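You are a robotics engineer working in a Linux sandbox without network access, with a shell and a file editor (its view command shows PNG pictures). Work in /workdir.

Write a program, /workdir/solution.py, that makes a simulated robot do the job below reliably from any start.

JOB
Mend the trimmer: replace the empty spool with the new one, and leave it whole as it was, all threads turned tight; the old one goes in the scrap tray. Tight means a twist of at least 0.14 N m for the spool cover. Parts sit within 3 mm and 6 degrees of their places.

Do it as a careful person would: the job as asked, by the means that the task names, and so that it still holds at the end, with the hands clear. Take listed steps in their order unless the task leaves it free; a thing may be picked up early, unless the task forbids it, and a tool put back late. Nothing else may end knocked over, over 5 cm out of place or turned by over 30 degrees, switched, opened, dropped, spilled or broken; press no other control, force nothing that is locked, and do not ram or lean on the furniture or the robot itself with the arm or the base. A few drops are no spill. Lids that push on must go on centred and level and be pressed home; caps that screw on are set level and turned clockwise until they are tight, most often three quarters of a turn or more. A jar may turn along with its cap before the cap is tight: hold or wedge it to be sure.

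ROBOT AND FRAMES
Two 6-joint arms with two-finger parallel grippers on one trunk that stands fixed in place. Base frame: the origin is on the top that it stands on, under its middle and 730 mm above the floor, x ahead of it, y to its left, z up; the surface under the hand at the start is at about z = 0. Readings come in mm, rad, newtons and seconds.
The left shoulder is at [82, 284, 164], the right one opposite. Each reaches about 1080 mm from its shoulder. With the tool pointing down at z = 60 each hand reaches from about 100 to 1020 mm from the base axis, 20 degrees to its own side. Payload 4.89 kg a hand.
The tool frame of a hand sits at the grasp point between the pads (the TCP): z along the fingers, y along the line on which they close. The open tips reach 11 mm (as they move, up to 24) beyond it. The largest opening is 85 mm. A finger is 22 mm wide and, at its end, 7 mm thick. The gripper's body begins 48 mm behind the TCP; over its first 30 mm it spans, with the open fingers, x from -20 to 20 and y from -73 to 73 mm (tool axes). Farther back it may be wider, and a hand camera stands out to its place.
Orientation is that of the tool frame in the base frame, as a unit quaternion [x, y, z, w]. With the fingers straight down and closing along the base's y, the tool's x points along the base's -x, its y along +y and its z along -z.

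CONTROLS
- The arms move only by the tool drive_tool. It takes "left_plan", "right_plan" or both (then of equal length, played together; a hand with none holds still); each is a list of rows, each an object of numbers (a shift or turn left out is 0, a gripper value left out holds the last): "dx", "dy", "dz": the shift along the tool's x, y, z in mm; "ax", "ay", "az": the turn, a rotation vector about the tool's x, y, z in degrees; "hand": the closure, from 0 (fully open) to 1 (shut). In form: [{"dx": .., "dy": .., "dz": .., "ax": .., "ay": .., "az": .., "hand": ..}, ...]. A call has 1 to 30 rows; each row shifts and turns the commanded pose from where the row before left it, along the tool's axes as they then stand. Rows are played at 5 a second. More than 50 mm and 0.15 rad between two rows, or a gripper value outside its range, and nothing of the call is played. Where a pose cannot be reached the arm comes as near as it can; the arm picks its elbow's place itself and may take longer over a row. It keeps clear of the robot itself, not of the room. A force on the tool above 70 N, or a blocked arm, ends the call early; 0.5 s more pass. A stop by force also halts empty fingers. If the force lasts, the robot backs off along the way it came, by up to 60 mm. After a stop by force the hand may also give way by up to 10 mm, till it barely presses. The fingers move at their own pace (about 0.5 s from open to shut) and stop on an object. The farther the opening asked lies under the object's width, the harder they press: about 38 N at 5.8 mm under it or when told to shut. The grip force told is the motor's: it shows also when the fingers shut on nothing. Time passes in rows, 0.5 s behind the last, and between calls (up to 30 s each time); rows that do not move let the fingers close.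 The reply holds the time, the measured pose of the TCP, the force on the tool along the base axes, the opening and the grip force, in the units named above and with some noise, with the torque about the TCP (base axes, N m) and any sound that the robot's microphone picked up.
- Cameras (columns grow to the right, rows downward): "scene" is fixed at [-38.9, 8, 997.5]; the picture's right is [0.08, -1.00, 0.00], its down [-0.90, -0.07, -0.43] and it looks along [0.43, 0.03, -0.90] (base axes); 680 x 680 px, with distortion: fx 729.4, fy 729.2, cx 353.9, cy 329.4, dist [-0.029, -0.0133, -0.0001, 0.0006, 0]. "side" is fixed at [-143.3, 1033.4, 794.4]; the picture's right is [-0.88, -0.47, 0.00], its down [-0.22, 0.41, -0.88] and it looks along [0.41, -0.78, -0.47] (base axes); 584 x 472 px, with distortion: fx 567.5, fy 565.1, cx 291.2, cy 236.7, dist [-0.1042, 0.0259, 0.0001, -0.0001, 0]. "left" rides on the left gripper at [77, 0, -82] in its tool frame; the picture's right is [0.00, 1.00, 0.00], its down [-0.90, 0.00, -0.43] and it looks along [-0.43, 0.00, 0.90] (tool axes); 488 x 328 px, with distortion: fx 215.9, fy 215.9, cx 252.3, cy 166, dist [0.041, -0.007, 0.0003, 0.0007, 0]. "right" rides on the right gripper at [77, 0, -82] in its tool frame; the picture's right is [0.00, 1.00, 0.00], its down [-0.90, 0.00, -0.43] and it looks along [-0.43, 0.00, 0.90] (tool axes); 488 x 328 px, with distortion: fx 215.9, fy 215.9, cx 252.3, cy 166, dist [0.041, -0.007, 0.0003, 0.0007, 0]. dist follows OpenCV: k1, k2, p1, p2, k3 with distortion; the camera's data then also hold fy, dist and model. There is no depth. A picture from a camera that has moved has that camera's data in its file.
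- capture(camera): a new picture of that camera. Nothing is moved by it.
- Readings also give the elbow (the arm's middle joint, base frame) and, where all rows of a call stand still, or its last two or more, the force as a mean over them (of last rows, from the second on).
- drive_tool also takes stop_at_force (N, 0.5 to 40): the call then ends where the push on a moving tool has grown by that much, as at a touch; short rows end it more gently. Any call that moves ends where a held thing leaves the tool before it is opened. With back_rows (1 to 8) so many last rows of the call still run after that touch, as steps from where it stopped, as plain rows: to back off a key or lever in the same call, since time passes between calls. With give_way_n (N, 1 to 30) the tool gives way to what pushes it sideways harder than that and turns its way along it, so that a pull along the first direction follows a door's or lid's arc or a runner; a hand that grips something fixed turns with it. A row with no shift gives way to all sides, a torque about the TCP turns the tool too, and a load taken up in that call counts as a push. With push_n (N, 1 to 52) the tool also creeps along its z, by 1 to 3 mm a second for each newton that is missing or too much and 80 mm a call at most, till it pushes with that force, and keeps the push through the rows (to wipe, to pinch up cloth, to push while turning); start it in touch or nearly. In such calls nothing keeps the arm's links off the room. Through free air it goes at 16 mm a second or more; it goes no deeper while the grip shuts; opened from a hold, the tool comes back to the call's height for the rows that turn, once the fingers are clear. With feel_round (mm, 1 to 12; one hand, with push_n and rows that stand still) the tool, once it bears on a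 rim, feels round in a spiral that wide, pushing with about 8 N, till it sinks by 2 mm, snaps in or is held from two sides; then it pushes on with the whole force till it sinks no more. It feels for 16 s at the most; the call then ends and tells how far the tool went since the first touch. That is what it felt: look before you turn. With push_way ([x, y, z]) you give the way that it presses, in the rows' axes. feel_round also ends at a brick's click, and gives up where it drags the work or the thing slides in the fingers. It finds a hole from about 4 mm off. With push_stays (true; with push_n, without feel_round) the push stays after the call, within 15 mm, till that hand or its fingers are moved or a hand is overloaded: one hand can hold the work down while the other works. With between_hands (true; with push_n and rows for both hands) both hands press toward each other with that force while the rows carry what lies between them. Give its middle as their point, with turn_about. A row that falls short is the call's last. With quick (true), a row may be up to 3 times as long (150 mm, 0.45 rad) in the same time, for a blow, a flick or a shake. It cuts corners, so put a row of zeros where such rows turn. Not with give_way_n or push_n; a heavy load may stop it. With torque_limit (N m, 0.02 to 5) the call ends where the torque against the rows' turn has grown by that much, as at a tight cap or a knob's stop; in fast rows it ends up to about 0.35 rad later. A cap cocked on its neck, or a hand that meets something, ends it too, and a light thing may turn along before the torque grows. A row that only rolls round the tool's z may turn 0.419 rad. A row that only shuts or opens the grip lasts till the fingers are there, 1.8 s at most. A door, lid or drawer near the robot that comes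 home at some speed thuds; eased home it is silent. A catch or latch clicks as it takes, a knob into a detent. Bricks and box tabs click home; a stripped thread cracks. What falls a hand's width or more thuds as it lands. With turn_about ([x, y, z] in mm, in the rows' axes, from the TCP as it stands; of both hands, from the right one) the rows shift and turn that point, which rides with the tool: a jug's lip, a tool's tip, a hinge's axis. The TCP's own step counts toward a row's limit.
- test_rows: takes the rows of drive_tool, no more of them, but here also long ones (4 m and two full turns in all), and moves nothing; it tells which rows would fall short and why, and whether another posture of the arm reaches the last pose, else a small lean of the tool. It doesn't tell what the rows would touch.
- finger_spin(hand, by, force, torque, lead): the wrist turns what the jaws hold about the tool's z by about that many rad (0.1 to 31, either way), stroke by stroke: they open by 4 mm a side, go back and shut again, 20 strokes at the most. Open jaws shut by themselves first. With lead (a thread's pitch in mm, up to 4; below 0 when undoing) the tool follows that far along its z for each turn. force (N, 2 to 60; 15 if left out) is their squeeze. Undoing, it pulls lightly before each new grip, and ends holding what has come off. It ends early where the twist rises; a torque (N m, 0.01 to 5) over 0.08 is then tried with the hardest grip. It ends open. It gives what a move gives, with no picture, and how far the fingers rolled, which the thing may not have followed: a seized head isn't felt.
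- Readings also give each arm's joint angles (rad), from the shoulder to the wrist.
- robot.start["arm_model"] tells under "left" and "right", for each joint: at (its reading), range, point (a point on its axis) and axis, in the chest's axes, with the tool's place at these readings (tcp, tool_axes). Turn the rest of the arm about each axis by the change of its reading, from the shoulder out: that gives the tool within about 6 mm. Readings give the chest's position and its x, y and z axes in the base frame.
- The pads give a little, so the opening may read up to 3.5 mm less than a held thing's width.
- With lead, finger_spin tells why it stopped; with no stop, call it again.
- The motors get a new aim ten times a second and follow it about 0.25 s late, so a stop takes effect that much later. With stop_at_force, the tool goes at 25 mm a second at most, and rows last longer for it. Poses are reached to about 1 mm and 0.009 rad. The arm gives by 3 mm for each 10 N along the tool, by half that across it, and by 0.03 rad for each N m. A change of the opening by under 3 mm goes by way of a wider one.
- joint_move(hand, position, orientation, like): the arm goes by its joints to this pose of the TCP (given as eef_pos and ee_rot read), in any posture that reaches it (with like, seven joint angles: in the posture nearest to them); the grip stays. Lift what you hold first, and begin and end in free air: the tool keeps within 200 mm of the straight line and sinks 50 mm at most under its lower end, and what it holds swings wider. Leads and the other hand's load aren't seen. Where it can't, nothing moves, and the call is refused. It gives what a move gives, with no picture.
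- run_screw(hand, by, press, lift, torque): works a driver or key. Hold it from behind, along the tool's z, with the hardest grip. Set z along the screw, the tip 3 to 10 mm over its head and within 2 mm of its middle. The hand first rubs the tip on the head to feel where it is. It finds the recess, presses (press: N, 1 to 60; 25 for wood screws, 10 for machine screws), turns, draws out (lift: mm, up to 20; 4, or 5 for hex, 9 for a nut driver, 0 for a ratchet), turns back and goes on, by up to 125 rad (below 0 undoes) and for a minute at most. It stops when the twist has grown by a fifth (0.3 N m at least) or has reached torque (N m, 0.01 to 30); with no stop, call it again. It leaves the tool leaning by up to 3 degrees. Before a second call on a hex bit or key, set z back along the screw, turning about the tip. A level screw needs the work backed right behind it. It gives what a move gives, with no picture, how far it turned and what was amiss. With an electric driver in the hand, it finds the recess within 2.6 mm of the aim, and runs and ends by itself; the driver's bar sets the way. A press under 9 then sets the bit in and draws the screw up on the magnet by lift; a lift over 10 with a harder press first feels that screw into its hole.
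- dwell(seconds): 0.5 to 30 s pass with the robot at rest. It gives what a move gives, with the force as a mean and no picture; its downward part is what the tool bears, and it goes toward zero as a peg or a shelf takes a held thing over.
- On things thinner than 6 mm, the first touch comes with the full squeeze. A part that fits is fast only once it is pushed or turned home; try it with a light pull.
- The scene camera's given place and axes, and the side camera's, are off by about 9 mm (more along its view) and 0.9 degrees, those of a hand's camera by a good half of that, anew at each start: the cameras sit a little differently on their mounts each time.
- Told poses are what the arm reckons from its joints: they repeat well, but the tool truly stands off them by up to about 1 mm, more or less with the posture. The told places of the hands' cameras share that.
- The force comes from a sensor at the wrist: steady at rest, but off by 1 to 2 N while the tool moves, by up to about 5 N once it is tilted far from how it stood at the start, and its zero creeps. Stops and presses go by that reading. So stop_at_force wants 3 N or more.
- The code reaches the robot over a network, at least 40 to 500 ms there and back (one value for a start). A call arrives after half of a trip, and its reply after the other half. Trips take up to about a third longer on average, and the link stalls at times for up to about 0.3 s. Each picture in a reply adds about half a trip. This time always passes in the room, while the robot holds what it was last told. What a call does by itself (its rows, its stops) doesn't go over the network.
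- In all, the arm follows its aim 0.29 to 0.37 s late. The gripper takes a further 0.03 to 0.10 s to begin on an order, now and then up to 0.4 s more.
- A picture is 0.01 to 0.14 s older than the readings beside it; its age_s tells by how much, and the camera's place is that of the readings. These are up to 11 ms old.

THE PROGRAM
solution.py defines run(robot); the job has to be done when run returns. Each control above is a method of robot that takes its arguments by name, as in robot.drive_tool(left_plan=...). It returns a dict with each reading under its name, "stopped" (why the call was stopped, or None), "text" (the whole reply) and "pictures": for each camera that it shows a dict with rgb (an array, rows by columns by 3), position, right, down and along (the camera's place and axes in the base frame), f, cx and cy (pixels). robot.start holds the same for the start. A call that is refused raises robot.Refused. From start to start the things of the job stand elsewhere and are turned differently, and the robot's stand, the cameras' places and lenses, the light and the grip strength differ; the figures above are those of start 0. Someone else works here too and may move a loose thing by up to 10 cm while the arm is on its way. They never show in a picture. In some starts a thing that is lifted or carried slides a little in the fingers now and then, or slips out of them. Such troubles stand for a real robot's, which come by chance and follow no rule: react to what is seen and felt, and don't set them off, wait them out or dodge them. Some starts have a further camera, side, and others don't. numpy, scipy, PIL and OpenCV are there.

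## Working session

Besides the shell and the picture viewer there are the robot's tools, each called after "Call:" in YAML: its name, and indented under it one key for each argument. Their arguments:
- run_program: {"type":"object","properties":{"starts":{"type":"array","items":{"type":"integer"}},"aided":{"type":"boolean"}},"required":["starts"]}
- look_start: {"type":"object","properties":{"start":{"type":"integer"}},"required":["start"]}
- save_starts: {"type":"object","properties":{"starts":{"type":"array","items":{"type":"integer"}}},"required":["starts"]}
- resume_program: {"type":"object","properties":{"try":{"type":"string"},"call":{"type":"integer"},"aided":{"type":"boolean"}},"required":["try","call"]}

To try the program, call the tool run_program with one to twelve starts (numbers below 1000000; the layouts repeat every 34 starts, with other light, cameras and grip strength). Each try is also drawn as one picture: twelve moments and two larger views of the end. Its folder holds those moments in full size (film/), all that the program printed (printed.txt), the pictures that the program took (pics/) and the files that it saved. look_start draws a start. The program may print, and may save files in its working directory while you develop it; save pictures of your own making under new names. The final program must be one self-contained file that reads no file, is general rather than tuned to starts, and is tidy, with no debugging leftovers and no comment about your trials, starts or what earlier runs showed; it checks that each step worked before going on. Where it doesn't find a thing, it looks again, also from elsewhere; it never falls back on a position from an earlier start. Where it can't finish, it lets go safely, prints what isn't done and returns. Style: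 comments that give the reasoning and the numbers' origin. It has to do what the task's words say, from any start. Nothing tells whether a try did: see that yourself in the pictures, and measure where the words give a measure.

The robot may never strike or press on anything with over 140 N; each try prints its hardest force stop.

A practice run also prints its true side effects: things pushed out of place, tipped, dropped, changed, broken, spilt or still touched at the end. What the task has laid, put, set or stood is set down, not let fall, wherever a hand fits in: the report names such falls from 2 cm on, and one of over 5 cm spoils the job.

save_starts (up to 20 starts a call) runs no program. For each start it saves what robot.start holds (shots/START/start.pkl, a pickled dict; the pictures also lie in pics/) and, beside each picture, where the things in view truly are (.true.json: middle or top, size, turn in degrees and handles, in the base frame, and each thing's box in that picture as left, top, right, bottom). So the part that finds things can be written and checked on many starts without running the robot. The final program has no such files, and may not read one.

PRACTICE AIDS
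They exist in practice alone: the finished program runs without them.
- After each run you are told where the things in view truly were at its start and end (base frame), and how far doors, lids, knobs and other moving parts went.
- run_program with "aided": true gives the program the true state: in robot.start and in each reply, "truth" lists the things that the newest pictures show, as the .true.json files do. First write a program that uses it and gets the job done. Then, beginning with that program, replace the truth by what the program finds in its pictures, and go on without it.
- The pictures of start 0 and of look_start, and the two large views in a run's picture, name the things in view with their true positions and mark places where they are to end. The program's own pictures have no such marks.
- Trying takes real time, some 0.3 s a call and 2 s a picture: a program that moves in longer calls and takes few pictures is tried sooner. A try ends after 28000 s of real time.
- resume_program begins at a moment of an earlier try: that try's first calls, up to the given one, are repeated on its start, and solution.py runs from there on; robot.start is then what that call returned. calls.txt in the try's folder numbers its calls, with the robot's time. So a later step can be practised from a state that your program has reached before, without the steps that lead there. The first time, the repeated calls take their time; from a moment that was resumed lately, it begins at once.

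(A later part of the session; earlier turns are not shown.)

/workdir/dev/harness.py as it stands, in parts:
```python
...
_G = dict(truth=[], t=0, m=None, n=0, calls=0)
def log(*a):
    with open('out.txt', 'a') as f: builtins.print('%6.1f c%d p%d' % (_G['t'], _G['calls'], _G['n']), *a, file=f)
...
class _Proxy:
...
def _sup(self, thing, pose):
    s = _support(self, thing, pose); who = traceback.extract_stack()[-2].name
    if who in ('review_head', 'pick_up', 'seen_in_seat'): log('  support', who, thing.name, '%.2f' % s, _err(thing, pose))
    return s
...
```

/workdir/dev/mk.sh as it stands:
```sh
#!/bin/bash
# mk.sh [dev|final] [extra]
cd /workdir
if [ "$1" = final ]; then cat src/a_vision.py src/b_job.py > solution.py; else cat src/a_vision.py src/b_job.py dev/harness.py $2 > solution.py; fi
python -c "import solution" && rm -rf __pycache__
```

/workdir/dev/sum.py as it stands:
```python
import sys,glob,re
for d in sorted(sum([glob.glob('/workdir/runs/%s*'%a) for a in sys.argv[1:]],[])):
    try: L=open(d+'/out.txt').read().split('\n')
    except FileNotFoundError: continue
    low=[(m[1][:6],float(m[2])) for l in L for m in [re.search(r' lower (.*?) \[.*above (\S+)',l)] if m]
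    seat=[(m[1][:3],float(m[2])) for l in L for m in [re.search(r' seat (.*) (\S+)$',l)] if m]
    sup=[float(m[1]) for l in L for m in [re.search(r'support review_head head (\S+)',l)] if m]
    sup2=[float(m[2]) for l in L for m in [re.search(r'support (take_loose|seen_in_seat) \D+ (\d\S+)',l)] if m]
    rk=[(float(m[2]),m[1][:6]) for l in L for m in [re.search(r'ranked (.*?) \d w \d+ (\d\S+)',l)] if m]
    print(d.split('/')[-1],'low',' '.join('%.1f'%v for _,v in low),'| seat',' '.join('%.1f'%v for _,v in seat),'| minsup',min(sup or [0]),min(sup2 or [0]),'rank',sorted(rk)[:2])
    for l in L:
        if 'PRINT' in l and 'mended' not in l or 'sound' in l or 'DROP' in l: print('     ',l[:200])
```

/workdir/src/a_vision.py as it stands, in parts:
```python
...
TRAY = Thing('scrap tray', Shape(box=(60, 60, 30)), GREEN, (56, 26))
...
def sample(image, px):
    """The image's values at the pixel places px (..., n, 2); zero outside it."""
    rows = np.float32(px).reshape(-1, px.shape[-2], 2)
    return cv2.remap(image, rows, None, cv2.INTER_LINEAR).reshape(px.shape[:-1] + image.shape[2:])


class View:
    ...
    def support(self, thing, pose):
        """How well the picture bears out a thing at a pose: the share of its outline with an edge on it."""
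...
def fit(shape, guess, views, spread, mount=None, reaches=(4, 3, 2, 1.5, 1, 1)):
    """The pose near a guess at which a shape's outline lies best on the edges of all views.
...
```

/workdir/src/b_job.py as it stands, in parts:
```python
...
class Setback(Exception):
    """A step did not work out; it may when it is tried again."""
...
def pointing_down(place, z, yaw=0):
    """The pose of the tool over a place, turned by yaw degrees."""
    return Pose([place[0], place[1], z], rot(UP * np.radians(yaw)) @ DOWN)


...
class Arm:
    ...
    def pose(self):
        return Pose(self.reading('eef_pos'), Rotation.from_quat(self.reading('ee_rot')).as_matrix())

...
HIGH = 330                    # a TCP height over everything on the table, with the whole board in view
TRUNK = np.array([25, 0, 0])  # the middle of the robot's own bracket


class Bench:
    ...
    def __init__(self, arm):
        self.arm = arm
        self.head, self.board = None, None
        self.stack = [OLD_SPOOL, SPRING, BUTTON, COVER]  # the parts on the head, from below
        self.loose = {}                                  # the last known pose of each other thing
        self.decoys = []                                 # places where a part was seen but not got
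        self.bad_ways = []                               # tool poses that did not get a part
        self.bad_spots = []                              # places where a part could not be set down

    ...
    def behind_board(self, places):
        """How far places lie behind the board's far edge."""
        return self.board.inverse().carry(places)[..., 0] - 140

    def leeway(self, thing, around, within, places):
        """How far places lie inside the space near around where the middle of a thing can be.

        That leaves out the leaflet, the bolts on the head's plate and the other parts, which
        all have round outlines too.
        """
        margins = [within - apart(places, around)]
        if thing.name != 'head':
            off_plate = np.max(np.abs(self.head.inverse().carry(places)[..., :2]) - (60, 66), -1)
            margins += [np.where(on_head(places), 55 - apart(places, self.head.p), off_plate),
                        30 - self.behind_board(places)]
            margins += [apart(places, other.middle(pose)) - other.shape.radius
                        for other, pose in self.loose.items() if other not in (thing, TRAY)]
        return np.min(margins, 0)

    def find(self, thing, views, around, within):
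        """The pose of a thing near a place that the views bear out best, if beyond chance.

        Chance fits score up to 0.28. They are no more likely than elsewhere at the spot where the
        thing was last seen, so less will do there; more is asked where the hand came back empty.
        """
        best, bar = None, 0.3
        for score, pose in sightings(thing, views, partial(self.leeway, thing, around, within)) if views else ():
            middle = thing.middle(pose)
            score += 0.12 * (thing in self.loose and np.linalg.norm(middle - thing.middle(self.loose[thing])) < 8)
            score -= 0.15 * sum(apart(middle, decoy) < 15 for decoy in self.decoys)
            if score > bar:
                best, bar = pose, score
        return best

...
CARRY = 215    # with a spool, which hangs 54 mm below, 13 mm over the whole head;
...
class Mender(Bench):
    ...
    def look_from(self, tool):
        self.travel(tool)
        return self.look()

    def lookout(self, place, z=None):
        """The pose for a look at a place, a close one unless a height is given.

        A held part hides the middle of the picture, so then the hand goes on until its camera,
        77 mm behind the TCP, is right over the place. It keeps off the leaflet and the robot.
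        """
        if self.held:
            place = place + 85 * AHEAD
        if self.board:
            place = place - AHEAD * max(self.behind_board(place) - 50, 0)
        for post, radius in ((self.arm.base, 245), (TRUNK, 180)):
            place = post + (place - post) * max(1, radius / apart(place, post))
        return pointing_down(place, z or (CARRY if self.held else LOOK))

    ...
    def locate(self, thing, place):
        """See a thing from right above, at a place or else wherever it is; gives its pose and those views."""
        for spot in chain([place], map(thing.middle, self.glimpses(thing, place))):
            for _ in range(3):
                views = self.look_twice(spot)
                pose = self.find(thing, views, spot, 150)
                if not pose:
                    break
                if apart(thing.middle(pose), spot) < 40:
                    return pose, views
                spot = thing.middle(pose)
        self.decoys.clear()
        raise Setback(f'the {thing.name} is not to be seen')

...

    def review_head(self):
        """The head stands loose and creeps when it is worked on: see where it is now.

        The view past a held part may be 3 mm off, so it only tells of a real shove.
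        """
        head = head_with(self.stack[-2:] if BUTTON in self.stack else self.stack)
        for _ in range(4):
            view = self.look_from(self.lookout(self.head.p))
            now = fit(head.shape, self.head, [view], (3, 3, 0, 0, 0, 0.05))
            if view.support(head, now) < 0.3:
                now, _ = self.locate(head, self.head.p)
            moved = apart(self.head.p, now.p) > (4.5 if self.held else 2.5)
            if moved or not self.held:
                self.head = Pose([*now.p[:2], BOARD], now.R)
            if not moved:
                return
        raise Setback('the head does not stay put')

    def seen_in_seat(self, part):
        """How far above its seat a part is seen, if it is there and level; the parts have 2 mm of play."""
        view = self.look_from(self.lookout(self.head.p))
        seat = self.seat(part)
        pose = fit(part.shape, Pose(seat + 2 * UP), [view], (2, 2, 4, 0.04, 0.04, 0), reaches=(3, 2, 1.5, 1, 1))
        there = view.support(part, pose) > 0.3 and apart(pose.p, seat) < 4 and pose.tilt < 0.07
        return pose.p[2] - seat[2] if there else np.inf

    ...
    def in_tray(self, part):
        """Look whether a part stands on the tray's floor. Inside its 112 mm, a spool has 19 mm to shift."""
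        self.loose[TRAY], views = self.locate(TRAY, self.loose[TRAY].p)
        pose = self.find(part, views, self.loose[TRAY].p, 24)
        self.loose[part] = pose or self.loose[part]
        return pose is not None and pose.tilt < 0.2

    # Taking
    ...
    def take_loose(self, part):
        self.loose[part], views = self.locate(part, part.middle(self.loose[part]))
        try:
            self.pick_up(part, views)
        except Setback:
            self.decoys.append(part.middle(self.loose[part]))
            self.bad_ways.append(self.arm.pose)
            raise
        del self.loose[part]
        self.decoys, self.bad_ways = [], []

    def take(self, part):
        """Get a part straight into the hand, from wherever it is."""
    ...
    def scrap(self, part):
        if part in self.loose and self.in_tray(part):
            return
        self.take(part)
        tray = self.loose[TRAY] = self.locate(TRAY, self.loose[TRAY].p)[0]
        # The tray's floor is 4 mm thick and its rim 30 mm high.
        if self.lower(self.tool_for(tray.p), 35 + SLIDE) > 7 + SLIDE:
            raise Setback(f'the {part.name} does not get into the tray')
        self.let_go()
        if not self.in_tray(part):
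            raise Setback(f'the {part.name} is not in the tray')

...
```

```bash
cd /workdir && python - <<'E'
def rep(t,a,b):
    assert t.count(a)==1,(a,t.count(a)); return t.replace(a,b)
b=open('src/b_job.py').read()
b=rep(b,"if other not in (thing, TRAY)]","if other is not thing and TRAY not in (thing, other)]")
b=rep(b,"""        self.decoys = []                                 # places""","""        self.bar = BEYOND_CHANCE                         # the score from which a sighting counts
        self.decoys = []                                 # places""")
b=rep(b,"""TRUNK = np.array([25, 0, 0])  # the middle of the robot's own bracket
""","""TRUNK = np.array([25, 0, 0])  # the middle of the robot's own bracket
BEYOND_CHANCE = 0.3           # chance fits seldom score more; true ones score 0.3 to 0.8
""")
b=rep(b,"""        Chance fits score up to 0.28. They are no more likely than elsewhere at the spot where the
        thing was last seen, so less will do there; more is asked where the hand came back empty.
        \"\"\"
        best, bar = None, 0.3
""","""        Less will do right where it was last seen; more is asked where the hand came back empty.
        \"\"\"
        best, bar = None, self.bar
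""")
b=rep(b,"""        self.decoys.clear()
        raise Setback(f'the {thing.name} is not to be seen')""","""        self.bar, self.decoys = max(self.bar - 0.05, 0.2), []  # the next search follows fainter leads too
        raise Setback(f'the {thing.name} is not to be seen')""")
b=rep(b,"        self.decoys, self.bad_ways = [], []\n","        self.bar, self.decoys, self.bad_ways = BEYOND_CHANCE, [], []\n")
open('src/b_job.py','w').write(b)
E
cat > dev/drop.py <<'E'

# ---- emulated slip-outs (practice only)
import random
_ga = _Proxy.__getattr__
def _ga2(s, k):
    f = _ga(s, k)
    if k != 'drive_tool': return f
    def g(**kw):
        m = _G['m']
        if 'drops' not in _G:
            rnd = _G['rnd'] = random.Random(str(s.start['left_eef_pos']) + str(s.start['pictures']['left']['rgb'].sum()))
            names = rnd.sample(['cover', 'button', 'spring', 'empty spool', 'new spool'], 2)
            _G['drops'] = {n: rnd.randrange(0, 4 if 'spool' in n else 9) for n in names}; log('plan', _G['drops'])
        rows = kw.get('left_plan', [])
        if m.held and m.held.name in _G['drops'] and len(rows) > 3 and len(kw) == 1 and 'hand' not in rows[0] and 'dx' in rows[0]:
            _G['drops'][m.held.name] -= 1
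            if _G['drops'][m.held.name] < 0:
                del _G['drops'][m.held.name]; i = _G['rnd'].randrange(len(rows) - 1)
                rows[i] = dict(rows[i], hand=float(1 - (m.held.width + 15) / 85))
                log('DROP', m.held.name, 'row', i, 'of', len(rows), 'from', m.arm.pose.p)
        return f(**kw)
    return g
_Proxy.__getattr__ = _ga2
E
dev/mk.sh dev dev/drop.py && echo built
```

```text
built
```

Call:
run_program:
  starts: [32,1,2,3,4,5]
  aided: true

```text
start 32: the program ran to its end; ended at 603 s after 341 calls; force stops 0; side effects: none; picture: runs/025_start32/film.png
truly, at the start (base frame, mm): new spool middle [264.0, 32.0, 35.0], turned -170.0 degrees; bump button middle [360.0, 180.0, 129.0], turned -90.0 degrees; spool cover middle [360.0, 180.0, 107.0], turned -90.0 degrees; scrap tray top [425.0, -95.0, 16.0], turned 90.0 degrees; scrap tray middle [425.0, -95.0, 27.0], turned -90.0 degrees; leaflet middle [627.0, 202.0, 133.0], turned -91.0 degrees; grease tin middle [670.0, -240.0, 31.0], turned -90.0 degrees; hand cleaner tin middle [660.0, -360.0, 50.0], turned -90.0 degrees; trimmer head middle [395.0, 180.0, 72.0], turned -90.0 degrees
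truly, at the end (base frame, mm): new spool middle [360.0, 181.0, 93.0], turned -176.0 degrees; bump button middle [360.0, 182.0, 129.0], turned -91.0 degrees; spool cover middle [359.0, 181.0, 107.0], turned -87.0 degrees; empty spool middle [427.0, -96.0, 39.0], turned -90.0 degrees; scrap tray top [425.0, -95.0, 16.0], turned 90.0 degrees; scrap tray middle [425.0, -95.0, 27.0], turned -90.0 degrees; trimmer head middle [394.0, 181.0, 72.0], turned -90.0 degrees; grease tin middle [670.0, -240.0, 31.0], turned -90.0 degrees; blue t-shirt middle [333.0, -403.0, 48.0], its own corners (two of the hem, then the upper outer ends) [[427.0, -394.0, 8.0], [323.0, -422.0, 6.0], [414.0, -274.0, 16.0], [402.0, -462.0, 5.0]], the middle of its top edge [223.0, -370.0, 9.0], 12% lying open; washing basket middle [325.0, -380.0, 43.0], turned -90.0 degrees; cream work board middle [365.0, 180.0, 6.0], turned -90.0 degrees; leaflet middle [627.0, 202.0, 133.0], turned -91.0 degrees
301 put the new spool on: the new spool slipped out
394 put the spring on: the spring slipped out
603 The trimmer is mended.

start 1: the program ran to its end; ended at 1440 s after 976 calls; force stops 0; side effects: none; picture: runs/025_start1/film.png
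truly, at the start (base frame, mm): new spool middle [217.0, 49.0, 34.0], turned 158.0 degrees; bump button middle [360.0, 130.0, 129.0], turned -90.0 degrees; spool cover middle [360.0, 130.0, 107.0], turned -90.0 degrees; scrap tray top [425.0, -145.0, 16.0], turned 90.0 degrees; scrap tray middle [425.0, -145.0, 27.0], turned -90.0 degrees; leaflet middle [629.0, 140.0, 133.0], turned -89.0 degrees; trimmer head middle [395.0, 130.0, 72.0], turned -90.0 degrees; grease tin middle [670.0, -290.0, 31.0], turned -90.0 degrees; cream work board middle [365.0, 130.0, 6.0], turned -90.0 degrees
truly, at the end (base frame, mm): new spool middle [217.0, 49.0, 34.0], turned 158.0 degrees; coil spring middle [436.0, 7.0, 23.0], turned -91.0 degrees; bump button middle [340.0, -14.0, 31.0], turned -90.0 degrees; spool cover middle [410.0, 292.0, 28.0], turned 90.0 degrees; empty spool middle [592.0, -147.0, 23.0], turned -93.0 degrees; scrap tray top [425.0, -145.0, 16.0], turned 90.0 degrees; leaflet middle [629.0, 140.0, 133.0], turned -89.0 degrees; trimmer head middle [395.0, 130.0, 72.0], turned -90.0 degrees; cream work board middle [365.0, 130.0, 6.0], turned -90.0 degrees
255 put the empty spool in the tray: the empty spool slipped out
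392 put the empty spool in the tray: the empty spool is not to be seen
523 put the empty spool in the tray: the empty spool is not to be seen
570 put the empty spool in the tray: the empty spool is no longer where it was seen
612 put the empty spool in the tray: the empty spool is not between the fingers
785 put the empty spool in the tray: the empty spool is not between the fingers
896 put the empty spool in the tray: the empty spool is not between the fingers
925 put the empty spool in the tray: the empty spool is no longer where it was seen
1063 put the empty spool in the tray: the empty spool is no longer where it was seen
1166 put the empty spool in the tray: the empty spool is no longer where it was seen
1275 put the empty spool in the tray: the empty spool is no longer where it was seen
1433 put the empty spool in the tray: the empty spool is not to be seen
1440 Not done: put the empty spool in the tray; put the new spool on; put the spring on; put the button on; put the cover on; tighten the cover; see that the empty spool is still in the tray

start 2: the program ran to its end; ended at 603 s after 370 calls; force stops 0; side effects: none; picture: runs/025_start2/film.png
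truly, at the start (base frame, mm): new spool middle [206.0, 55.0, 31.0], turned -141.0 degrees; bump button middle [360.0, 130.0, 129.0], turned -90.0 degrees; spool cover middle [360.0, 130.0, 107.0], turned -90.0 degrees; scrap tray top [425.0, -145.0, 16.0], turned 90.0 degrees; scrap tray middle [425.0, -145.0, 27.0], turned -90.0 degrees; grease tin middle [670.0, -290.0, 31.0], turned -90.0 degrees; leaflet middle [622.0, 129.0, 133.0], turned -90.0 degrees; hand cleaner tin middle [660.0, -410.0, 50.0], turned -90.0 degrees; trimmer head middle [395.0, 130.0, 72.0], turned -90.0 degrees; cream work board middle [365.0, 130.0, 6.0], turned -90.0 degrees
truly, at the end (base frame, mm): new spool middle [360.0, 130.0, 93.0], turned -128.0 degrees; bump button middle [360.0, 130.0, 129.0], turned -90.0 degrees; spool cover middle [360.0, 130.0, 107.0], turned -91.0 degrees; empty spool middle [435.0, -145.0, 39.0], turned -90.0 degrees; scrap tray top [425.0, -145.0, 16.0], turned 90.0 degrees; scrap tray middle [425.0, -145.0, 27.0], turned -90.0 degrees; trimmer head middle [395.0, 130.0, 72.0], turned -90.0 degrees; grease tin middle [670.0, -290.0, 31.0], turned -90.0 degrees; leaflet middle [622.0, 129.0, 133.0], turned -90.0 degrees; cream work board middle [365.0, 130.0, 6.0], turned -90.0 degrees; blue t-shirt middle [333.0, -453.0, 48.0], its own corners (two of the hem, then the upper outer ends) [[427.0, -444.0, 8.0], [323.0, -472.0, 6.0], [414.0, -324.0, 16.0], [402.0, -512.0, 5.0]], the middle of its top edge [223.0, -420.0, 9.0], 12% lying open; washing basket middle [325.0, -430.0, 43.0], turned -90.0 degrees
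187 take the spring off: the spring slipped out
407 put the button on: the button is no longer where it was seen
602 The trimmer is mended.

start 3: the program ran to its end; ended at 876 s after 653 calls; force stops 0; side effects: none; picture: runs/025_start3/film.png
truly, at the start (base frame, mm): new spool middle [253.0, -25.0, 35.0], turned -7.0 degrees; bump button middle [360.0, 180.0, 129.0], turned -90.0 degrees; spool cover middle [360.0, 180.0, 107.0], turned -90.0 degrees; scrap tray top [425.0, -95.0, 16.0], turned 90.0 degrees; scrap tray middle [425.0, -95.0, 27.0], turned -90.0 degrees; leaflet middle [622.0, 193.0, 133.0], turned -88.0 degrees; grease tin middle [670.0, -240.0, 31.0], turned -90.0 degrees; trimmer head middle [395.0, 180.0, 72.0], turned -90.0 degrees
truly, at the end (base frame, mm): new spool middle [253.0, -25.0, 35.0], turned -7.0 degrees; coil spring middle [447.0, 41.0, 22.0], turned -164.0 degrees; bump button middle [354.0, 41.0, 31.0], turned -90.0 degrees; spool cover middle [415.0, 331.0, 28.0], turned 91.0 degrees; empty spool middle [547.0, -143.0, 27.0], turned 75.0 degrees; scrap tray top [425.0, -97.0, 16.0], turned 89.0 degrees; trimmer head middle [395.0, 180.0, 72.0], turned -90.0 degrees; cream work board middle [365.0, 180.0, 6.0], turned -90.0 degrees; leaflet middle [622.0, 193.0, 133.0], turned -88.0 degrees; scrap tray middle [425.0, -97.0, 27.0], turned -91.0 degrees
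213 put the empty spool in the tray: the empty spool slipped out
312 put the empty spool in the tray: the empty spool is not to be seen
422 put the empty spool in the tray: the empty spool is not to be seen
489 put the empty spool in the tray: the empty spool is no longer where it was seen
512 put the empty spool in the tray: the empty spool is no longer where it was seen
594 put the empty spool in the tray: the empty spool is not between the fingers
627 put the empty spool in the tray: the empty spool is no longer where it was seen
649 put the empty spool in the tray: the empty spool is no longer where it was seen
774 put the empty spool in the tray: the empty spool is not to be seen
797 put the empty spool in the tray: the empty spool is no longer where it was seen
834 put the empty spool in the tray: the empty spool is not between the fingers
869 put the empty spool in the tray: the empty spool is no longer where it was seen
876 Not done: put the empty spool in the tray; put the new spool on; put the spring on; put the button on; put the cover on; tighten the cover; see that the empty spool is still in the tray

start 4: the program ran to its end; ended at 625 s after 403 calls; force stops 0; side effects: none; picture: runs/025_start4/film.png
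truly, at the start (base frame, mm): new spool middle [215.0, 32.0, 33.0], turned 76.0 degrees; bump button middle [360.0, 180.0, 129.0], turned -90.0 degrees; spool cover middle [360.0, 180.0, 107.0], turned -90.0 degrees; scrap tray top [375.0, 21.0, 16.0], turned 15.0 degrees; leaflet middle [617.0, 187.0, 133.0], turned -90.0 degrees; scrap tray middle [375.0, 21.0, 27.0], turned -165.0 degrees; trimmer head middle [395.0, 180.0, 72.0], turned -90.0 degrees
truly, at the end (base frame, mm): new spool middle [360.0, 180.0, 93.0], turned 86.0 degrees; bump button middle [360.0, 180.0, 129.0], turned -90.0 degrees; spool cover middle [360.0, 180.0, 107.0], turned -91.0 degrees; empty spool middle [377.0, 21.0, 39.0], turned -90.0 degrees; scrap tray top [375.0, 21.0, 16.0], turned 15.0 degrees; scrap tray middle [375.0, 21.0, 27.0], turned -165.0 degrees; trimmer head middle [395.0, 180.0, 72.0], turned -90.0 degrees; cream work board middle [365.0, 180.0, 6.0], turned -90.0 degrees; leaflet middle [617.0, 187.0, 133.0], turned -90.0 degrees
115 take the cover off: the cover slipped out
310 put the new spool on: the new spool slipped out
625 The trimmer is mended.

start 5: the program ran to its end; ended at 693 s after 406 calls; force stops 0; side effects: none; picture: runs/025_start5/film.png
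truly, at the start (base frame, mm): new spool middle [203.0, 8.0, 31.0], turned -131.0 degrees; bump button middle [360.0, 180.0, 129.0], turned -90.0 degrees; spool cover middle [360.0, 180.0, 107.0], turned -90.0 degrees; scrap tray top [425.0, -95.0, 16.0], turned 90.0 degrees; leaflet middle [625.0, 220.0, 133.0], turned -90.0 degrees; trimmer head middle [395.0, 180.0, 72.0], turned -90.0 degrees; scrap tray middle [425.0, -95.0, 27.0], turned -90.0 degrees; cream work board middle [365.0, 180.0, 6.0], turned -90.0 degrees; grease tin middle [670.0, -240.0, 31.0], turned -90.0 degrees
truly, at the end (base frame, mm): new spool middle [359.0, 181.0, 93.0], turned 170.0 degrees; bump button middle [360.0, 180.0, 129.0], turned -98.0 degrees; spool cover middle [359.0, 180.0, 107.0], turned -101.0 degrees; empty spool middle [426.0, -94.0, 39.0], turned -103.0 degrees; scrap tray top [424.0, -95.0, 16.0], turned 90.0 degrees; scrap tray middle [424.0, -95.0, 27.0], turned -90.0 degrees; trimmer head middle [394.0, 180.0, 72.0], turned -90.0 degrees; grease tin middle [670.0, -240.0, 31.0], turned -90.0 degrees; blue t-shirt middle [333.0, -403.0, 48.0], its own corners (two of the hem, then the upper outer ends) [[427.0, -394.0, 8.0], [323.0, -422.0, 6.0], [414.0, -274.0, 16.0], [402.0, -462.0, 5.0]], the middle of its top edge [223.0, -370.0, 9.0], 12% lying open; washing basket middle [325.0, -380.0, 43.0], turned -90.0 degrees; cream work board middle [365.0, 180.0, 6.0], turned -90.0 degrees; leaflet middle [625.0, 220.0, 133.0], turned -90.0 degrees; hand cleaner tin middle [660.0, -360.0, 50.0], turned -90.0 degrees
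244 put the empty spool in the tray: the empty spool slipped out
310 put the empty spool in the tray: the empty spool was askew in the hand, and is set down for a new grip
693 The trimmer is mended.
```

```bash
cd /workdir; python dev/sum.py 025 | cut -c1-200 | grep -v "not to be seen\|no longer\|not between"; awk '$1>235 && $1<345' runs/025_start5/out.txt | cut -c1-170; grep -h "short" runs/02[45]_*/out.txt | cut -c1-150 | awk '{$1=$2=$3="";print}' | cut -c1-110 | sed 's/[0-9]\+/N/g' | sort | uniq -c
```

```text
025_start1 low 0.1 -0.2 -0.1 | seat  | minsup 0.62 0 rank [(0.0, 'empty '), (0.0, 'empty ')]
       252.7 c104 p14 DROP empty spool row 1 of 4 from [ 513.3 -148.   214.3]
       255.2 c105 p14   sound ['heard: thud']
       255.2 c105 p14 PRINT put the empty spool in the tray: the empty spool slipped out
      1439.8 c704 p279 PRINT Not done: put the empty spool in the tray; put the new spool on; put the spring on; put the button on; put the cover on; tighten the cover; see that the empty spool is sti
025_start2 low 0.1 -0.2 0.1 4.4 -0.5 -0.4 -0.2 -0.3 | seat -0.6 1.6 0.1 4.9 0.5 | minsup 0.56 0.59 rank [(0.45, 'spring'), (0.48, 'empty ')]
       183.8 c74 p11 DROP spring row 0 of 10 from [440.4   9.4 213.6]
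       186.6 c75 p11   sound ['heard: thud']
       186.6 c75 p11 PRINT take the spring off: the spring slipped out
025_start3 low 0.6 -0.1 0.1 | seat  | minsup 0.56 0 rank [(0.0, 'empty '), (0.0, 'empty ')]
       209.9 c84 p12 DROP empty spool row 3 of 10 from [359.2 180.8 214.1]
       212.8 c85 p12 PRINT put the empty spool in the tray: the empty spool slipped out
       876.4 c481 p178 PRINT Not done: put the empty spool in the tray; put the new spool on; put the spring on; put the button on; put the cover on; tighten the cover; see that the empty spool is sti
025_start32 low -0.1 0.1 0.1 2.5 -0.0 0.2 -0.7 | seat 0.1 1.7 0.8 4.6 0.7 | minsup 0.53 0.58 rank [(0.49, 'spring'), (0.49, 'spring')]
       297.6 c134 p20 DROP new spool row 0 of 11 from [264.1  32.3  66.1]
       300.7 c135 p20 PRINT put the new spool on: the new spool slipped out
       392.6 c190 p32 DROP spring row 0 of 4 from [359.1 180.5 214.3]
       394.3 c191 p32 PRINT put the spring on: the spring slipped out
025_start4 low -0.8 -0.1 0.0 4.8 59.6 -0.2 0.1 -0.5 | seat -0.5 2.0 1.3 4.3 0.1 | minsup 0.58 0.56 rank [(0.0, 'new sp'), (0.12, 'new sp')]
       112.6 c36 p9 DROP cover row 4 of 9 from [416.2 335.3 214.6]
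       115.1 c37 p9   sound ['heard: thud']
       115.1 c37 p9 PRINT take the cover off: the cover slipped out
       306.6 c153 p24 DROP new spool row 2 of 12 from [207.8  33.9 213.7]
       309.8 c154 p24   sound ['heard: thud']
       309.8 c154 p24 PRINT put the new spool on: the new spool slipped out
025_start5 low -0.9 -0.1 0.1 1.1 1.3 59.5 0.1 -0.8 -0.5 | seat -0.8 1.4 1.2 4.4 -0.0 | minsup 0.49 0.59 rank [(0.17, 'empty '), (0.21, 'empty ')]
       241.2 c105 p13 DROP empty spool row 2 of 4 from [496.8 -28.3 214.1]
       243.5 c106 p13   sound ['heard: thud']
       243.5 c106 p13 PRINT put the empty spool in the tray: the empty spool slipped out
       310.1 c144 p21 PRINT put the empty spool in the tray: the empty spool was askew in the hand, and is set down for a new grip
 241.2 c105 p13 DROP empty spool row 2 of 4 from [496.8 -28.3 214.1]
 243.5 c106 p13   sound ['heard: thud']
 243.5 c106 p13 PRINT put the empty spool in the tray: the empty spool slipped out
 250.7 c112 p15  ranked scrap tray 2 w 150 0.80 err [ 0.19 -0.53  2.28] tilt 0/0 at [424.0, -95.0, 27.0] other [(0.16, [446, 27, 24])] 0.4s
 250.7 c112 p15  ranked empty spool 2 w 24 0.21 err [-88.49  -8.19   1.64] tilt 115/39 at [521.0, -68.0, 44.0] other [(0.15, [437, -111, 46])] 0.7s
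 256.4 c116 p17  ranked empty spool 2 w 150 0.31 err [  3.15  -0.41 -11.26] tilt 21/39 at [521.0, -68.0, 44.0] other [(0.18, [454, -122, 27])] 2.2s
 263.2 c120 p19  ranked empty spool 2 w 150 0.55 err [-0.75  0.07  1.35] tilt 38/39 at [521.0, -68.0, 44.0] other [(0.2, [431, -57, 48])] 2.0s
 271.1 c124 p20  ranked empty spool 3 w 20 0.52 err [-0.2  -0.08  1.46] tilt 37/39 at [521.0, -68.0, 44.0] other [(0.18, [509, -70, 22])] 0.9s
 286.3 c134 p21   support pick_up empty spool 0.69 err [-0.17 -0.33  1.44] tilt 37/39 at [521.0, -68.0, 44.0]
 288.3 c135 p21  closed empty spool 29.6 [ 9.88  0.   55.55] F [ 1.1  0.6 -0.5] yaw -0 lean 19 swivel 18
 306.8 c142 p21   stop drive_tool row 15 F by as much as was asked; the co [402.2, 459.4, 69.0] [0.7, -0.3, 1.6] [0.05, 0.02, 0.06] 29.1
 306.8 c142 p21  lower empty spool [409.96 459.23  12.  ] above 1.1 off [-0.09  0.17] yaw -0 lean 18
 310.1 c144 p21 PRINT put the empty spool in the tray: the empty spool was askew in the hand, and is set down for a new grip
 322.4 c151 p23  ranked scrap tray 2 w 150 0.61 err [ 1.78 -2.05 -2.32] tilt 0/0 at [424.0, -95.0, 27.0] other [(0.28, [446, 32, 26])] 0.3s
 322.4 c151 p23  ranked empty spool 2 w 24 0.17 (no truth) [ 444.84 -105.7    46.28] tilt 110 other [(0.13, [440, -79, 45])] 0.7s
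 330.6 c155 p25  ranked empty spool 2 w 150 0.69 err [ 1.12  0.95 -0.1 ] tilt 0/0 at [410.0, 459.0, 35.0] other [(0.21, [400, 432, 34])] 2.3s
 337.6 c158 p26  ranked empty spool 3 w 20 0.67 err [ 0.78  0.87 -0.16] tilt 0/0 at [410.0, 459.0, 35.0] other [(0.19, [428, 455, 51])] 0.8s
```

```bash
cd /workdir && python - <<'E'
def rep(t,a,b):
    assert t.count(a)==1,(a,t.count(a)); return t.replace(a,b)
b=open('src/b_job.py').read()
b=rep(b,"""        77 mm behind the TCP, is right over the place. It keeps off the leaflet and the robot.
""","""        77 mm behind the TCP, is right over the place. It keeps off the leaflet and the robot, and
        keeps a held part over the board.
""")
b=rep(b,"max(self.behind_board(place) - 50, 0)","max(self.behind_board(place) + (45 if self.held else -50), 0)")
b=rep(b,'''    def review_head(self):''','''    def review(self, thing, pose, tool):
        """Where the head or the tray is now. One view tells, unless it has been moved from its pose."""
        view = self.look_from(tool)
        now = fit(thing.shape, pose, [view], (3, 3, 0, 0, 0, 0.05))
        return now if view.support(thing, now) > BEYOND_CHANCE else self.locate(thing, pose.p)[0]

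    def review_head(self):''')
b=rep(b,"""            view = self.look_from(self.lookout(self.head.p))
            now = fit(head.shape, self.head, [view], (3, 3, 0, 0, 0, 0.05))
            if view.support(head, now) < 0.3:
                now, _ = self.locate(head, self.head.p)
""","""            now = self.review(head, self.head, self.lookout(self.head.p))
""")
b=rep(b,"view.support(part, pose) > 0.3 and","view.support(part, pose) > BEYOND_CHANCE and")
b=rep(b,"""        pose = self.find(part, views, self.loose[TRAY].p, 24)
        self.loose[part] = pose or self.loose[part]
        return pose is not None and pose.tilt < 0.2
""","""        pose = part in self.loose and self.find(part, views, self.loose[TRAY].p, 24)
        if not pose or pose.tilt > 0.2:
            return False
        self.loose[part] = pose
        return True
""")
b=rep(b,"""        if part in self.loose and self.in_tray(part):
            return
        self.take(part)
        tray = self.loose[TRAY] = self.locate(TRAY, self.loose[TRAY].p)[0]
""","""        if not self.held and self.in_tray(part):
            return
        self.take(part)
        tray = self.loose[TRAY] = self.review(TRAY, self.loose[TRAY], pointing_down(self.loose[TRAY].p, CARRY))
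""")
open('src/b_job.py','w').write(b)
h=open('dev/harness.py').read()
h=rep(h,"('review_head', 'pick_up'","('review', 'pick_up'")
open('dev/harness.py','w').write(h)
s=open('dev/sum.py').read()
s=rep(s,"support review_head head (\\S+)","support review (?:head|scrap tray) (\\S+)")
s=rep(s,"take_loose|","pick_up|")
open('dev/sum.py','w').write(s)
E
dev/mk.sh dev && echo built
```

```text
built
```

Call:
run_program:
  starts: [41,42,43,44,45,46,47,48]
  aided: true

```text
start 41: the program ran to its end; ended at 1216 s after 932 calls; force stops 0; side effects: none; picture: runs/026_start41/film.png
truly, at the start (base frame, mm): new spool middle [264.0, -17.0, 35.0], turned 142.0 degrees; bump button middle [360.0, 130.0, 129.0], turned -90.0 degrees; spool cover middle [360.0, 130.0, 107.0], turned -90.0 degrees; scrap tray top [425.0, -145.0, 16.0], turned 90.0 degrees; scrap tray middle [425.0, -145.0, 27.0], turned -90.0 degrees; leaflet middle [619.0, 155.0, 133.0], turned -90.0 degrees; trimmer head middle [395.0, 130.0, 72.0], turned -90.0 degrees; cream work board middle [365.0, 130.0, 6.0], turned -90.0 degrees; grease tin middle [670.0, -290.0, 31.0], turned -90.0 degrees
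truly, at the end (base frame, mm): new spool middle [360.0, 130.0, 93.0], turned 143.0 degrees; coil spring middle [356.0, 8.0, 23.0], turned -45.0 degrees; bump button middle [430.0, 3.0, 31.0], turned -90.0 degrees; spool cover middle [414.0, 293.0, 28.0], turned 90.0 degrees; empty spool middle [425.0, -146.0, 39.0], turned -90.0 degrees; scrap tray top [425.0, -145.0, 16.0], turned 90.0 degrees; scrap tray middle [425.0, -145.0, 27.0], turned -90.0 degrees; grease tin middle [670.0, -290.0, 31.0], turned -90.0 degrees; leaflet middle [619.0, 155.0, 133.0], turned -90.0 degrees; trimmer head middle [395.0, 131.0, 72.0], turned -90.0 degrees; hand cleaner tin middle [660.0, -410.0, 50.0], turned -90.0 degrees; cream work board middle [365.0, 130.0, 6.0], turned -90.0 degrees
332 put the new spool on: the arm does not reach the pose
430 put the new spool on: the new spool is not to be seen
540 put the new spool on: the new spool is not to be seen
660 put the new spool on: the new spool is not between the fingers
778 put the new spool on: the new spool is not to be seen
794 put the new spool on: the new spool is no longer where it was seen
917 put the new spool on: the new spool is not to be seen
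933 put the new spool on: the new spool is no longer where it was seen
963 put the new spool on: the new spool is no longer where it was seen
1068 put the new spool on: the new spool is not to be seen
1086 put the new spool on: the new spool is no longer where it was seen
1210 put the new spool on: the new spool is not to be seen
1216 Not done: put the new spool on; put the spring on; put the button on; put the cover on; tighten the cover; see that the empty spool is still in the tray

start 42: the program ran to its end; ended at 563 s after 328 calls; force stops 0; side effects: none; picture: runs/026_start42/film.png
truly, at the start (base frame, mm): new spool middle [363.0, 0.0, 35.0], turned -63.0 degrees; bump button middle [360.0, 130.0, 129.0], turned -90.0 degrees; spool cover middle [360.0, 130.0, 107.0], turned -90.0 degrees; scrap tray top [425.0, -145.0, 16.0], turned 90.0 degrees; leaflet middle [619.0, 102.0, 133.0], turned -91.0 degrees; trimmer head middle [395.0, 130.0, 72.0], turned -90.0 degrees; scrap tray middle [425.0, -145.0, 27.0], turned -90.0 degrees; cream work board middle [365.0, 130.0, 6.0], turned -90.0 degrees; grease tin middle [670.0, -290.0, 31.0], turned -90.0 degrees; hand cleaner tin middle [660.0, -410.0, 50.0], turned -90.0 degrees
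truly, at the end (base frame, mm): new spool middle [358.0, 131.0, 93.0], turned -63.0 degrees; bump button middle [357.0, 131.0, 129.0], turned -92.0 degrees; spool cover middle [357.0, 131.0, 107.0], turned -91.0 degrees; empty spool middle [427.0, -146.0, 39.0], turned -90.0 degrees; scrap tray top [425.0, -145.0, 16.0], turned 90.0 degrees; scrap tray middle [425.0, -145.0, 27.0], turned -90.0 degrees; leaflet middle [619.0, 102.0, 133.0], turned -91.0 degrees; trimmer head middle [392.0, 130.0, 72.0], turned -90.0 degrees; grease tin middle [670.0, -290.0, 31.0], turned -90.0 degrees; blue t-shirt middle [333.0, -453.0, 48.0], its own corners (two of the hem, then the upper outer ends) [[427.0, -444.0, 8.0], [323.0, -472.0, 6.0], [414.0, -324.0, 16.0], [402.0, -512.0, 5.0]], the middle of its top edge [223.0, -420.0, 9.0], 12% lying open; cream work board middle [365.0, 130.0, 6.0], turned -90.0 degrees; washing basket middle [325.0, -430.0, 43.0], turned -90.0 degrees; hand cleaner tin middle [660.0, -410.0, 50.0], turned -90.0 degrees
319 put the spring on: the spring is no longer where it was seen
563 The trimmer is mended.

start 43: the program ran to its end; ended at 603 s after 306 calls; force stops 0; side effects: none; picture: runs/026_start43/film.png
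truly, at the start (base frame, mm): new spool middle [262.0, 32.0, 35.0], turned -17.0 degrees; bump button middle [360.0, 180.0, 129.0], turned -90.0 degrees; spool cover middle [360.0, 180.0, 107.0], turned -90.0 degrees; scrap tray top [425.0, -95.0, 16.0], turned 90.0 degrees; scrap tray middle [425.0, -95.0, 27.0], turned -90.0 degrees; leaflet middle [621.0, 173.0, 133.0], turned -90.0 degrees
truly, at the end (base frame, mm): new spool middle [360.0, 181.0, 93.0], turned -17.0 degrees; bump button middle [360.0, 181.0, 129.0], turned -90.0 degrees; spool cover middle [360.0, 181.0, 107.0], turned -91.0 degrees; empty spool middle [427.0, -96.0, 39.0], turned -90.0 degrees; scrap tray top [425.0, -95.0, 16.0], turned 90.0 degrees; scrap tray middle [425.0, -95.0, 27.0], turned -90.0 degrees; trimmer head middle [395.0, 181.0, 72.0], turned -90.0 degrees; leaflet middle [621.0, 173.0, 133.0], turned -90.0 degrees; grease tin middle [670.0, -240.0, 31.0], turned -90.0 degrees; cream work board middle [365.0, 180.0, 6.0], turned -90.0 degrees; blue t-shirt middle [333.0, -402.0, 48.0], its own corners (two of the hem, then the upper outer ends) [[427.0, -394.0, 8.0], [323.0, -421.0, 6.0], [414.0, -273.0, 16.0], [402.0, -462.0, 5.0]], the middle of its top edge [223.0, -370.0, 9.0], 12% lying open; washing basket middle [325.0, -380.0, 43.0], turned -90.0 degrees
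603 The trimmer is mended.

start 44: the program ran to its end; ended at 555 s after 317 calls; force stops 0; side effects: none; picture: runs/026_start44/film.png
truly, at the start (base frame, mm): new spool middle [274.0, -42.0, 35.0], turned -4.0 degrees; bump button middle [360.0, 130.0, 129.0], turned -90.0 degrees; spool cover middle [360.0, 130.0, 107.0], turned -90.0 degrees; scrap tray top [425.0, -145.0, 16.0], turned 90.0 degrees; scrap tray middle [425.0, -145.0, 27.0], turned -90.0 degrees; grease tin middle [670.0, -290.0, 31.0], turned -90.0 degrees; leaflet middle [625.0, 103.0, 133.0], turned -89.0 degrees; hand cleaner tin middle [660.0, -410.0, 50.0], turned -90.0 degrees; trimmer head middle [395.0, 130.0, 72.0], turned -90.0 degrees
truly, at the end (base frame, mm): new spool middle [359.0, 131.0, 93.0], turned -3.0 degrees; bump button middle [359.0, 131.0, 129.0], turned -90.0 degrees; spool cover middle [359.0, 131.0, 107.0], turned -92.0 degrees; empty spool middle [425.0, -143.0, 39.0], turned -90.0 degrees; scrap tray top [425.0, -145.0, 16.0], turned 90.0 degrees; scrap tray middle [425.0, -145.0, 27.0], turned -90.0 degrees; leaflet middle [625.0, 103.0, 133.0], turned -89.0 degrees; trimmer head middle [394.0, 131.0, 72.0], turned -90.0 degrees; grease tin middle [670.0, -290.0, 31.0], turned -90.0 degrees; cream work board middle [365.0, 130.0, 6.0], turned -90.0 degrees; blue t-shirt middle [333.0, -453.0, 48.0], its own corners (two of the hem, then the upper outer ends) [[427.0, -444.0, 8.0], [323.0, -472.0, 6.0], [414.0, -324.0, 16.0], [402.0, -512.0, 5.0]], the middle of its top edge [223.0, -420.0, 9.0], 12% lying open; washing basket middle [325.0, -430.0, 43.0], turned -90.0 degrees
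555 The trimmer is mended.

start 45: the program ran to its end; ended at 582 s after 359 calls; force stops 0; side effects: none; picture: runs/026_start45/film.png
truly, at the start (base frame, mm): new spool middle [208.0, -81.0, 32.0], turned -62.0 degrees; bump button middle [360.0, 80.0, 129.0], turned -90.0 degrees; spool cover middle [360.0, 80.0, 107.0], turned -90.0 degrees; scrap tray top [425.0, -195.0, 16.0], turned 90.0 degrees; leaflet middle [626.0, 80.0, 133.0], turned -90.0 degrees; grease tin middle [670.0, -340.0, 31.0], turned -90.0 degrees; scrap tray middle [425.0, -195.0, 27.0], turned -90.0 degrees; hand cleaner tin middle [660.0, -460.0, 50.0], turned -90.0 degrees; blue t-shirt middle [333.0, -502.0, 48.0], its own corners (two of the hem, then the upper outer ends) [[427.0, -494.0, 8.0], [323.0, -521.0, 6.0], [414.0, -373.0, 16.0], [403.0, -562.0, 5.0]], the middle of its top edge [223.0, -470.0, 9.0], 12% lying open; washing basket middle [325.0, -480.0, 43.0], turned -90.0 degrees; grinding paste tin middle [630.0, -570.0, 24.0], turned -90.0 degrees; trimmer head middle [395.0, 80.0, 72.0], turned -90.0 degrees; cream work board middle [365.0, 80.0, 6.0], turned -90.0 degrees
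truly, at the end (base frame, mm): new spool middle [359.0, 80.0, 93.0], turned -90.0 degrees; bump button middle [360.0, 81.0, 129.0], turned -89.0 degrees; spool cover middle [359.0, 81.0, 107.0], turned -90.0 degrees; empty spool middle [428.0, -195.0, 39.0], turned -90.0 degrees; scrap tray top [425.0, -195.0, 16.0], turned 90.0 degrees; scrap tray middle [425.0, -195.0, 27.0], turned -90.0 degrees; trimmer head middle [394.0, 81.0, 72.0], turned -91.0 degrees; grease tin middle [670.0, -340.0, 31.0], turned -90.0 degrees; leaflet middle [626.0, 80.0, 133.0], turned -90.0 degrees; blue t-shirt middle [333.0, -502.0, 48.0], its own corners (two of the hem, then the upper outer ends) [[427.0, -494.0, 8.0], [323.0, -521.0, 6.0], [414.0, -373.0, 16.0], [403.0, -562.0, 5.0]], the middle of its top edge [223.0, -470.0, 9.0], 12% lying open; washing basket middle [325.0, -480.0, 43.0], turned -90.0 degrees; cream work board middle [365.0, 80.0, 6.0], turned -90.0 degrees
283 put the new spool on: the new spool was askew in the hand, and is set down for a new grip
582 The trimmer is mended.

start 46: the program ran to its end; ended at 673 s after 371 calls; force stops 0; side effects: none; picture: runs/026_start46/film.png
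truly, at the start (base frame, mm): new spool middle [407.0, 55.0, 35.0], turned 177.0 degrees; bump button middle [360.0, 180.0, 129.0], turned -90.0 degrees; spool cover middle [360.0, 180.0, 107.0], turned -90.0 degrees; scrap tray top [425.0, -95.0, 16.0], turned 90.0 degrees; scrap tray middle [425.0, -95.0, 27.0], turned -90.0 degrees; grease tin middle [670.0, -240.0, 31.0], turned -90.0 degrees; leaflet middle [624.0, 135.0, 133.0], turned -88.0 degrees; hand cleaner tin middle [660.0, -360.0, 50.0], turned -90.0 degrees; trimmer head middle [395.0, 180.0, 72.0], turned -90.0 degrees; cream work board middle [365.0, 180.0, 6.0], turned -90.0 degrees
truly, at the end (base frame, mm): new spool middle [359.0, 179.0, 93.0], turned 177.0 degrees; bump button middle [359.0, 180.0, 129.0], turned -97.0 degrees; spool cover middle [359.0, 180.0, 107.0], turned -97.0 degrees; empty spool middle [427.0, -96.0, 39.0], turned -90.0 degrees; scrap tray top [425.0, -95.0, 16.0], turned 90.0 degrees; scrap tray middle [425.0, -95.0, 27.0], turned -90.0 degrees; leaflet middle [624.0, 135.0, 133.0], turned -88.0 degrees; trimmer head middle [394.0, 180.0, 72.0], turned -90.0 degrees; grease tin middle [670.0, -240.0, 31.0], turned -90.0 degrees; cream work board middle [365.0, 180.0, 6.0], turned -90.0 degrees; blue t-shirt middle [333.0, -403.0, 48.0], its own corners (two of the hem, then the upper outer ends) [[427.0, -394.0, 8.0], [323.0, -422.0, 6.0], [414.0, -274.0, 16.0], [402.0, -462.0, 5.0]], the middle of its top edge [223.0, -370.0, 9.0], 12% lying open; washing basket middle [325.0, -380.0, 43.0], turned -90.0 degrees
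508 put the cover on: the cover does not go home, and is set down for a new grip
673 The trimmer is mended.

start 47: the program ran to its end; ended at 526 s after 352 calls; force stops 0; side effects: none; picture: runs/026_start47/film.png
truly, at the start (base frame, mm): new spool middle [382.0, -56.0, 35.0], turned -50.0 degrees; bump button middle [360.0, 80.0, 129.0], turned -90.0 degrees; spool cover middle [360.0, 80.0, 107.0], turned -90.0 degrees; scrap tray top [425.0, -195.0, 16.0], turned 90.0 degrees; scrap tray middle [425.0, -195.0, 27.0], turned -90.0 degrees; leaflet middle [627.0, 19.0, 133.0], turned -91.0 degrees; grease tin middle [670.0, -340.0, 31.0], turned -90.0 degrees; hand cleaner tin middle [660.0, -460.0, 50.0], turned -90.0 degrees; trimmer head middle [395.0, 80.0, 72.0], turned -90.0 degrees
truly, at the end (base frame, mm): new spool middle [360.0, 81.0, 93.0], turned -51.0 degrees; bump button middle [360.0, 81.0, 129.0], turned -90.0 degrees; spool cover middle [359.0, 81.0, 107.0], turned -91.0 degrees; empty spool middle [427.0, -195.0, 39.0], turned -90.0 degrees; scrap tray top [425.0, -195.0, 16.0], turned 90.0 degrees; scrap tray middle [425.0, -195.0, 27.0], turned -90.0 degrees; leaflet middle [627.0, 19.0, 133.0], turned -91.0 degrees; trimmer head middle [394.0, 80.0, 72.0], turned -90.0 degrees; grease tin middle [670.0, -340.0, 31.0], turned -90.0 degrees; blue t-shirt middle [333.0, -503.0, 48.0], its own corners (two of the hem, then the upper outer ends) [[427.0, -494.0, 8.0], [323.0, -522.0, 6.0], [414.0, -374.0, 16.0], [402.0, -562.0, 5.0]], the middle of its top edge [223.0, -470.0, 9.0], 12% lying open; washing basket middle [325.0, -480.0, 43.0], turned -90.0 degrees; cream work board middle [365.0, 80.0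, 6.0], turned -90.0 degrees; hand cleaner tin middle [660.0, -460.0, 50.0], turned -90.0 degrees
296 put the spring on: the spring is no longer where it was seen
526 The trimmer is mended.

start 48: the program ran to its end; ended at 591 s after 347 calls; force stops 0; side effects: none; picture: runs/026_start48/film.png
truly, at the start (base frame, mm): new spool middle [238.0, 72.0, 35.0], turned 178.0 degrees; bump button middle [360.0, 180.0, 129.0], turned -90.0 degrees; spool cover middle [360.0, 180.0, 107.0], turned -90.0 degrees; scrap tray top [425.0, -95.0, 16.0], turned 90.0 degrees; leaflet middle [622.0, 165.0, 133.0], turned -90.0 degrees; trimmer head middle [395.0, 180.0, 72.0], turned -90.0 degrees; scrap tray middle [425.0, -95.0, 27.0], turned -90.0 degrees; grease tin middle [670.0, -240.0, 31.0], turned -90.0 degrees; cream work board middle [365.0, 180.0, 6.0], turned -90.0 degrees; hand cleaner tin middle [660.0, -360.0, 50.0], turned -90.0 degrees
truly, at the end (base frame, mm): new spool middle [360.0, 179.0, 93.0], turned 178.0 degrees; bump button middle [361.0, 179.0, 129.0], turned -80.0 degrees; spool cover middle [360.0, 179.0, 107.0], turned -92.0 degrees; empty spool middle [425.0, -96.0, 39.0], turned -90.0 degrees; scrap tray top [425.0, -95.0, 16.0], turned 90.0 degrees; scrap tray middle [425.0, -95.0, 27.0], turned -90.0 degrees; leaflet middle [622.0, 165.0, 133.0], turned -90.0 degrees; trimmer head middle [395.0, 179.0, 72.0], turned -90.0 degrees; grease tin middle [670.0, -240.0, 31.0], turned -90.0 degrees; cream work board middle [365.0, 180.0, 6.0], turned -90.0 degrees; blue t-shirt middle [333.0, -403.0, 48.0], its own corners (two of the hem, then the upper outer ends) [[427.0, -394.0, 8.0], [323.0, -422.0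, 6.0], [414.0, -274.0, 16.0], [402.0, -462.0, 5.0]], the middle of its top edge [223.0, -370.0, 9.0], 12% lying open; washing basket middle [325.0, -380.0, 43.0], turned -90.0 degrees; hand cleaner tin middle [660.0, -360.0, 50.0], turned -90.0 degrees
335 put the spring on: the hand does not get to the spring
591 The trimmer is mended.
```

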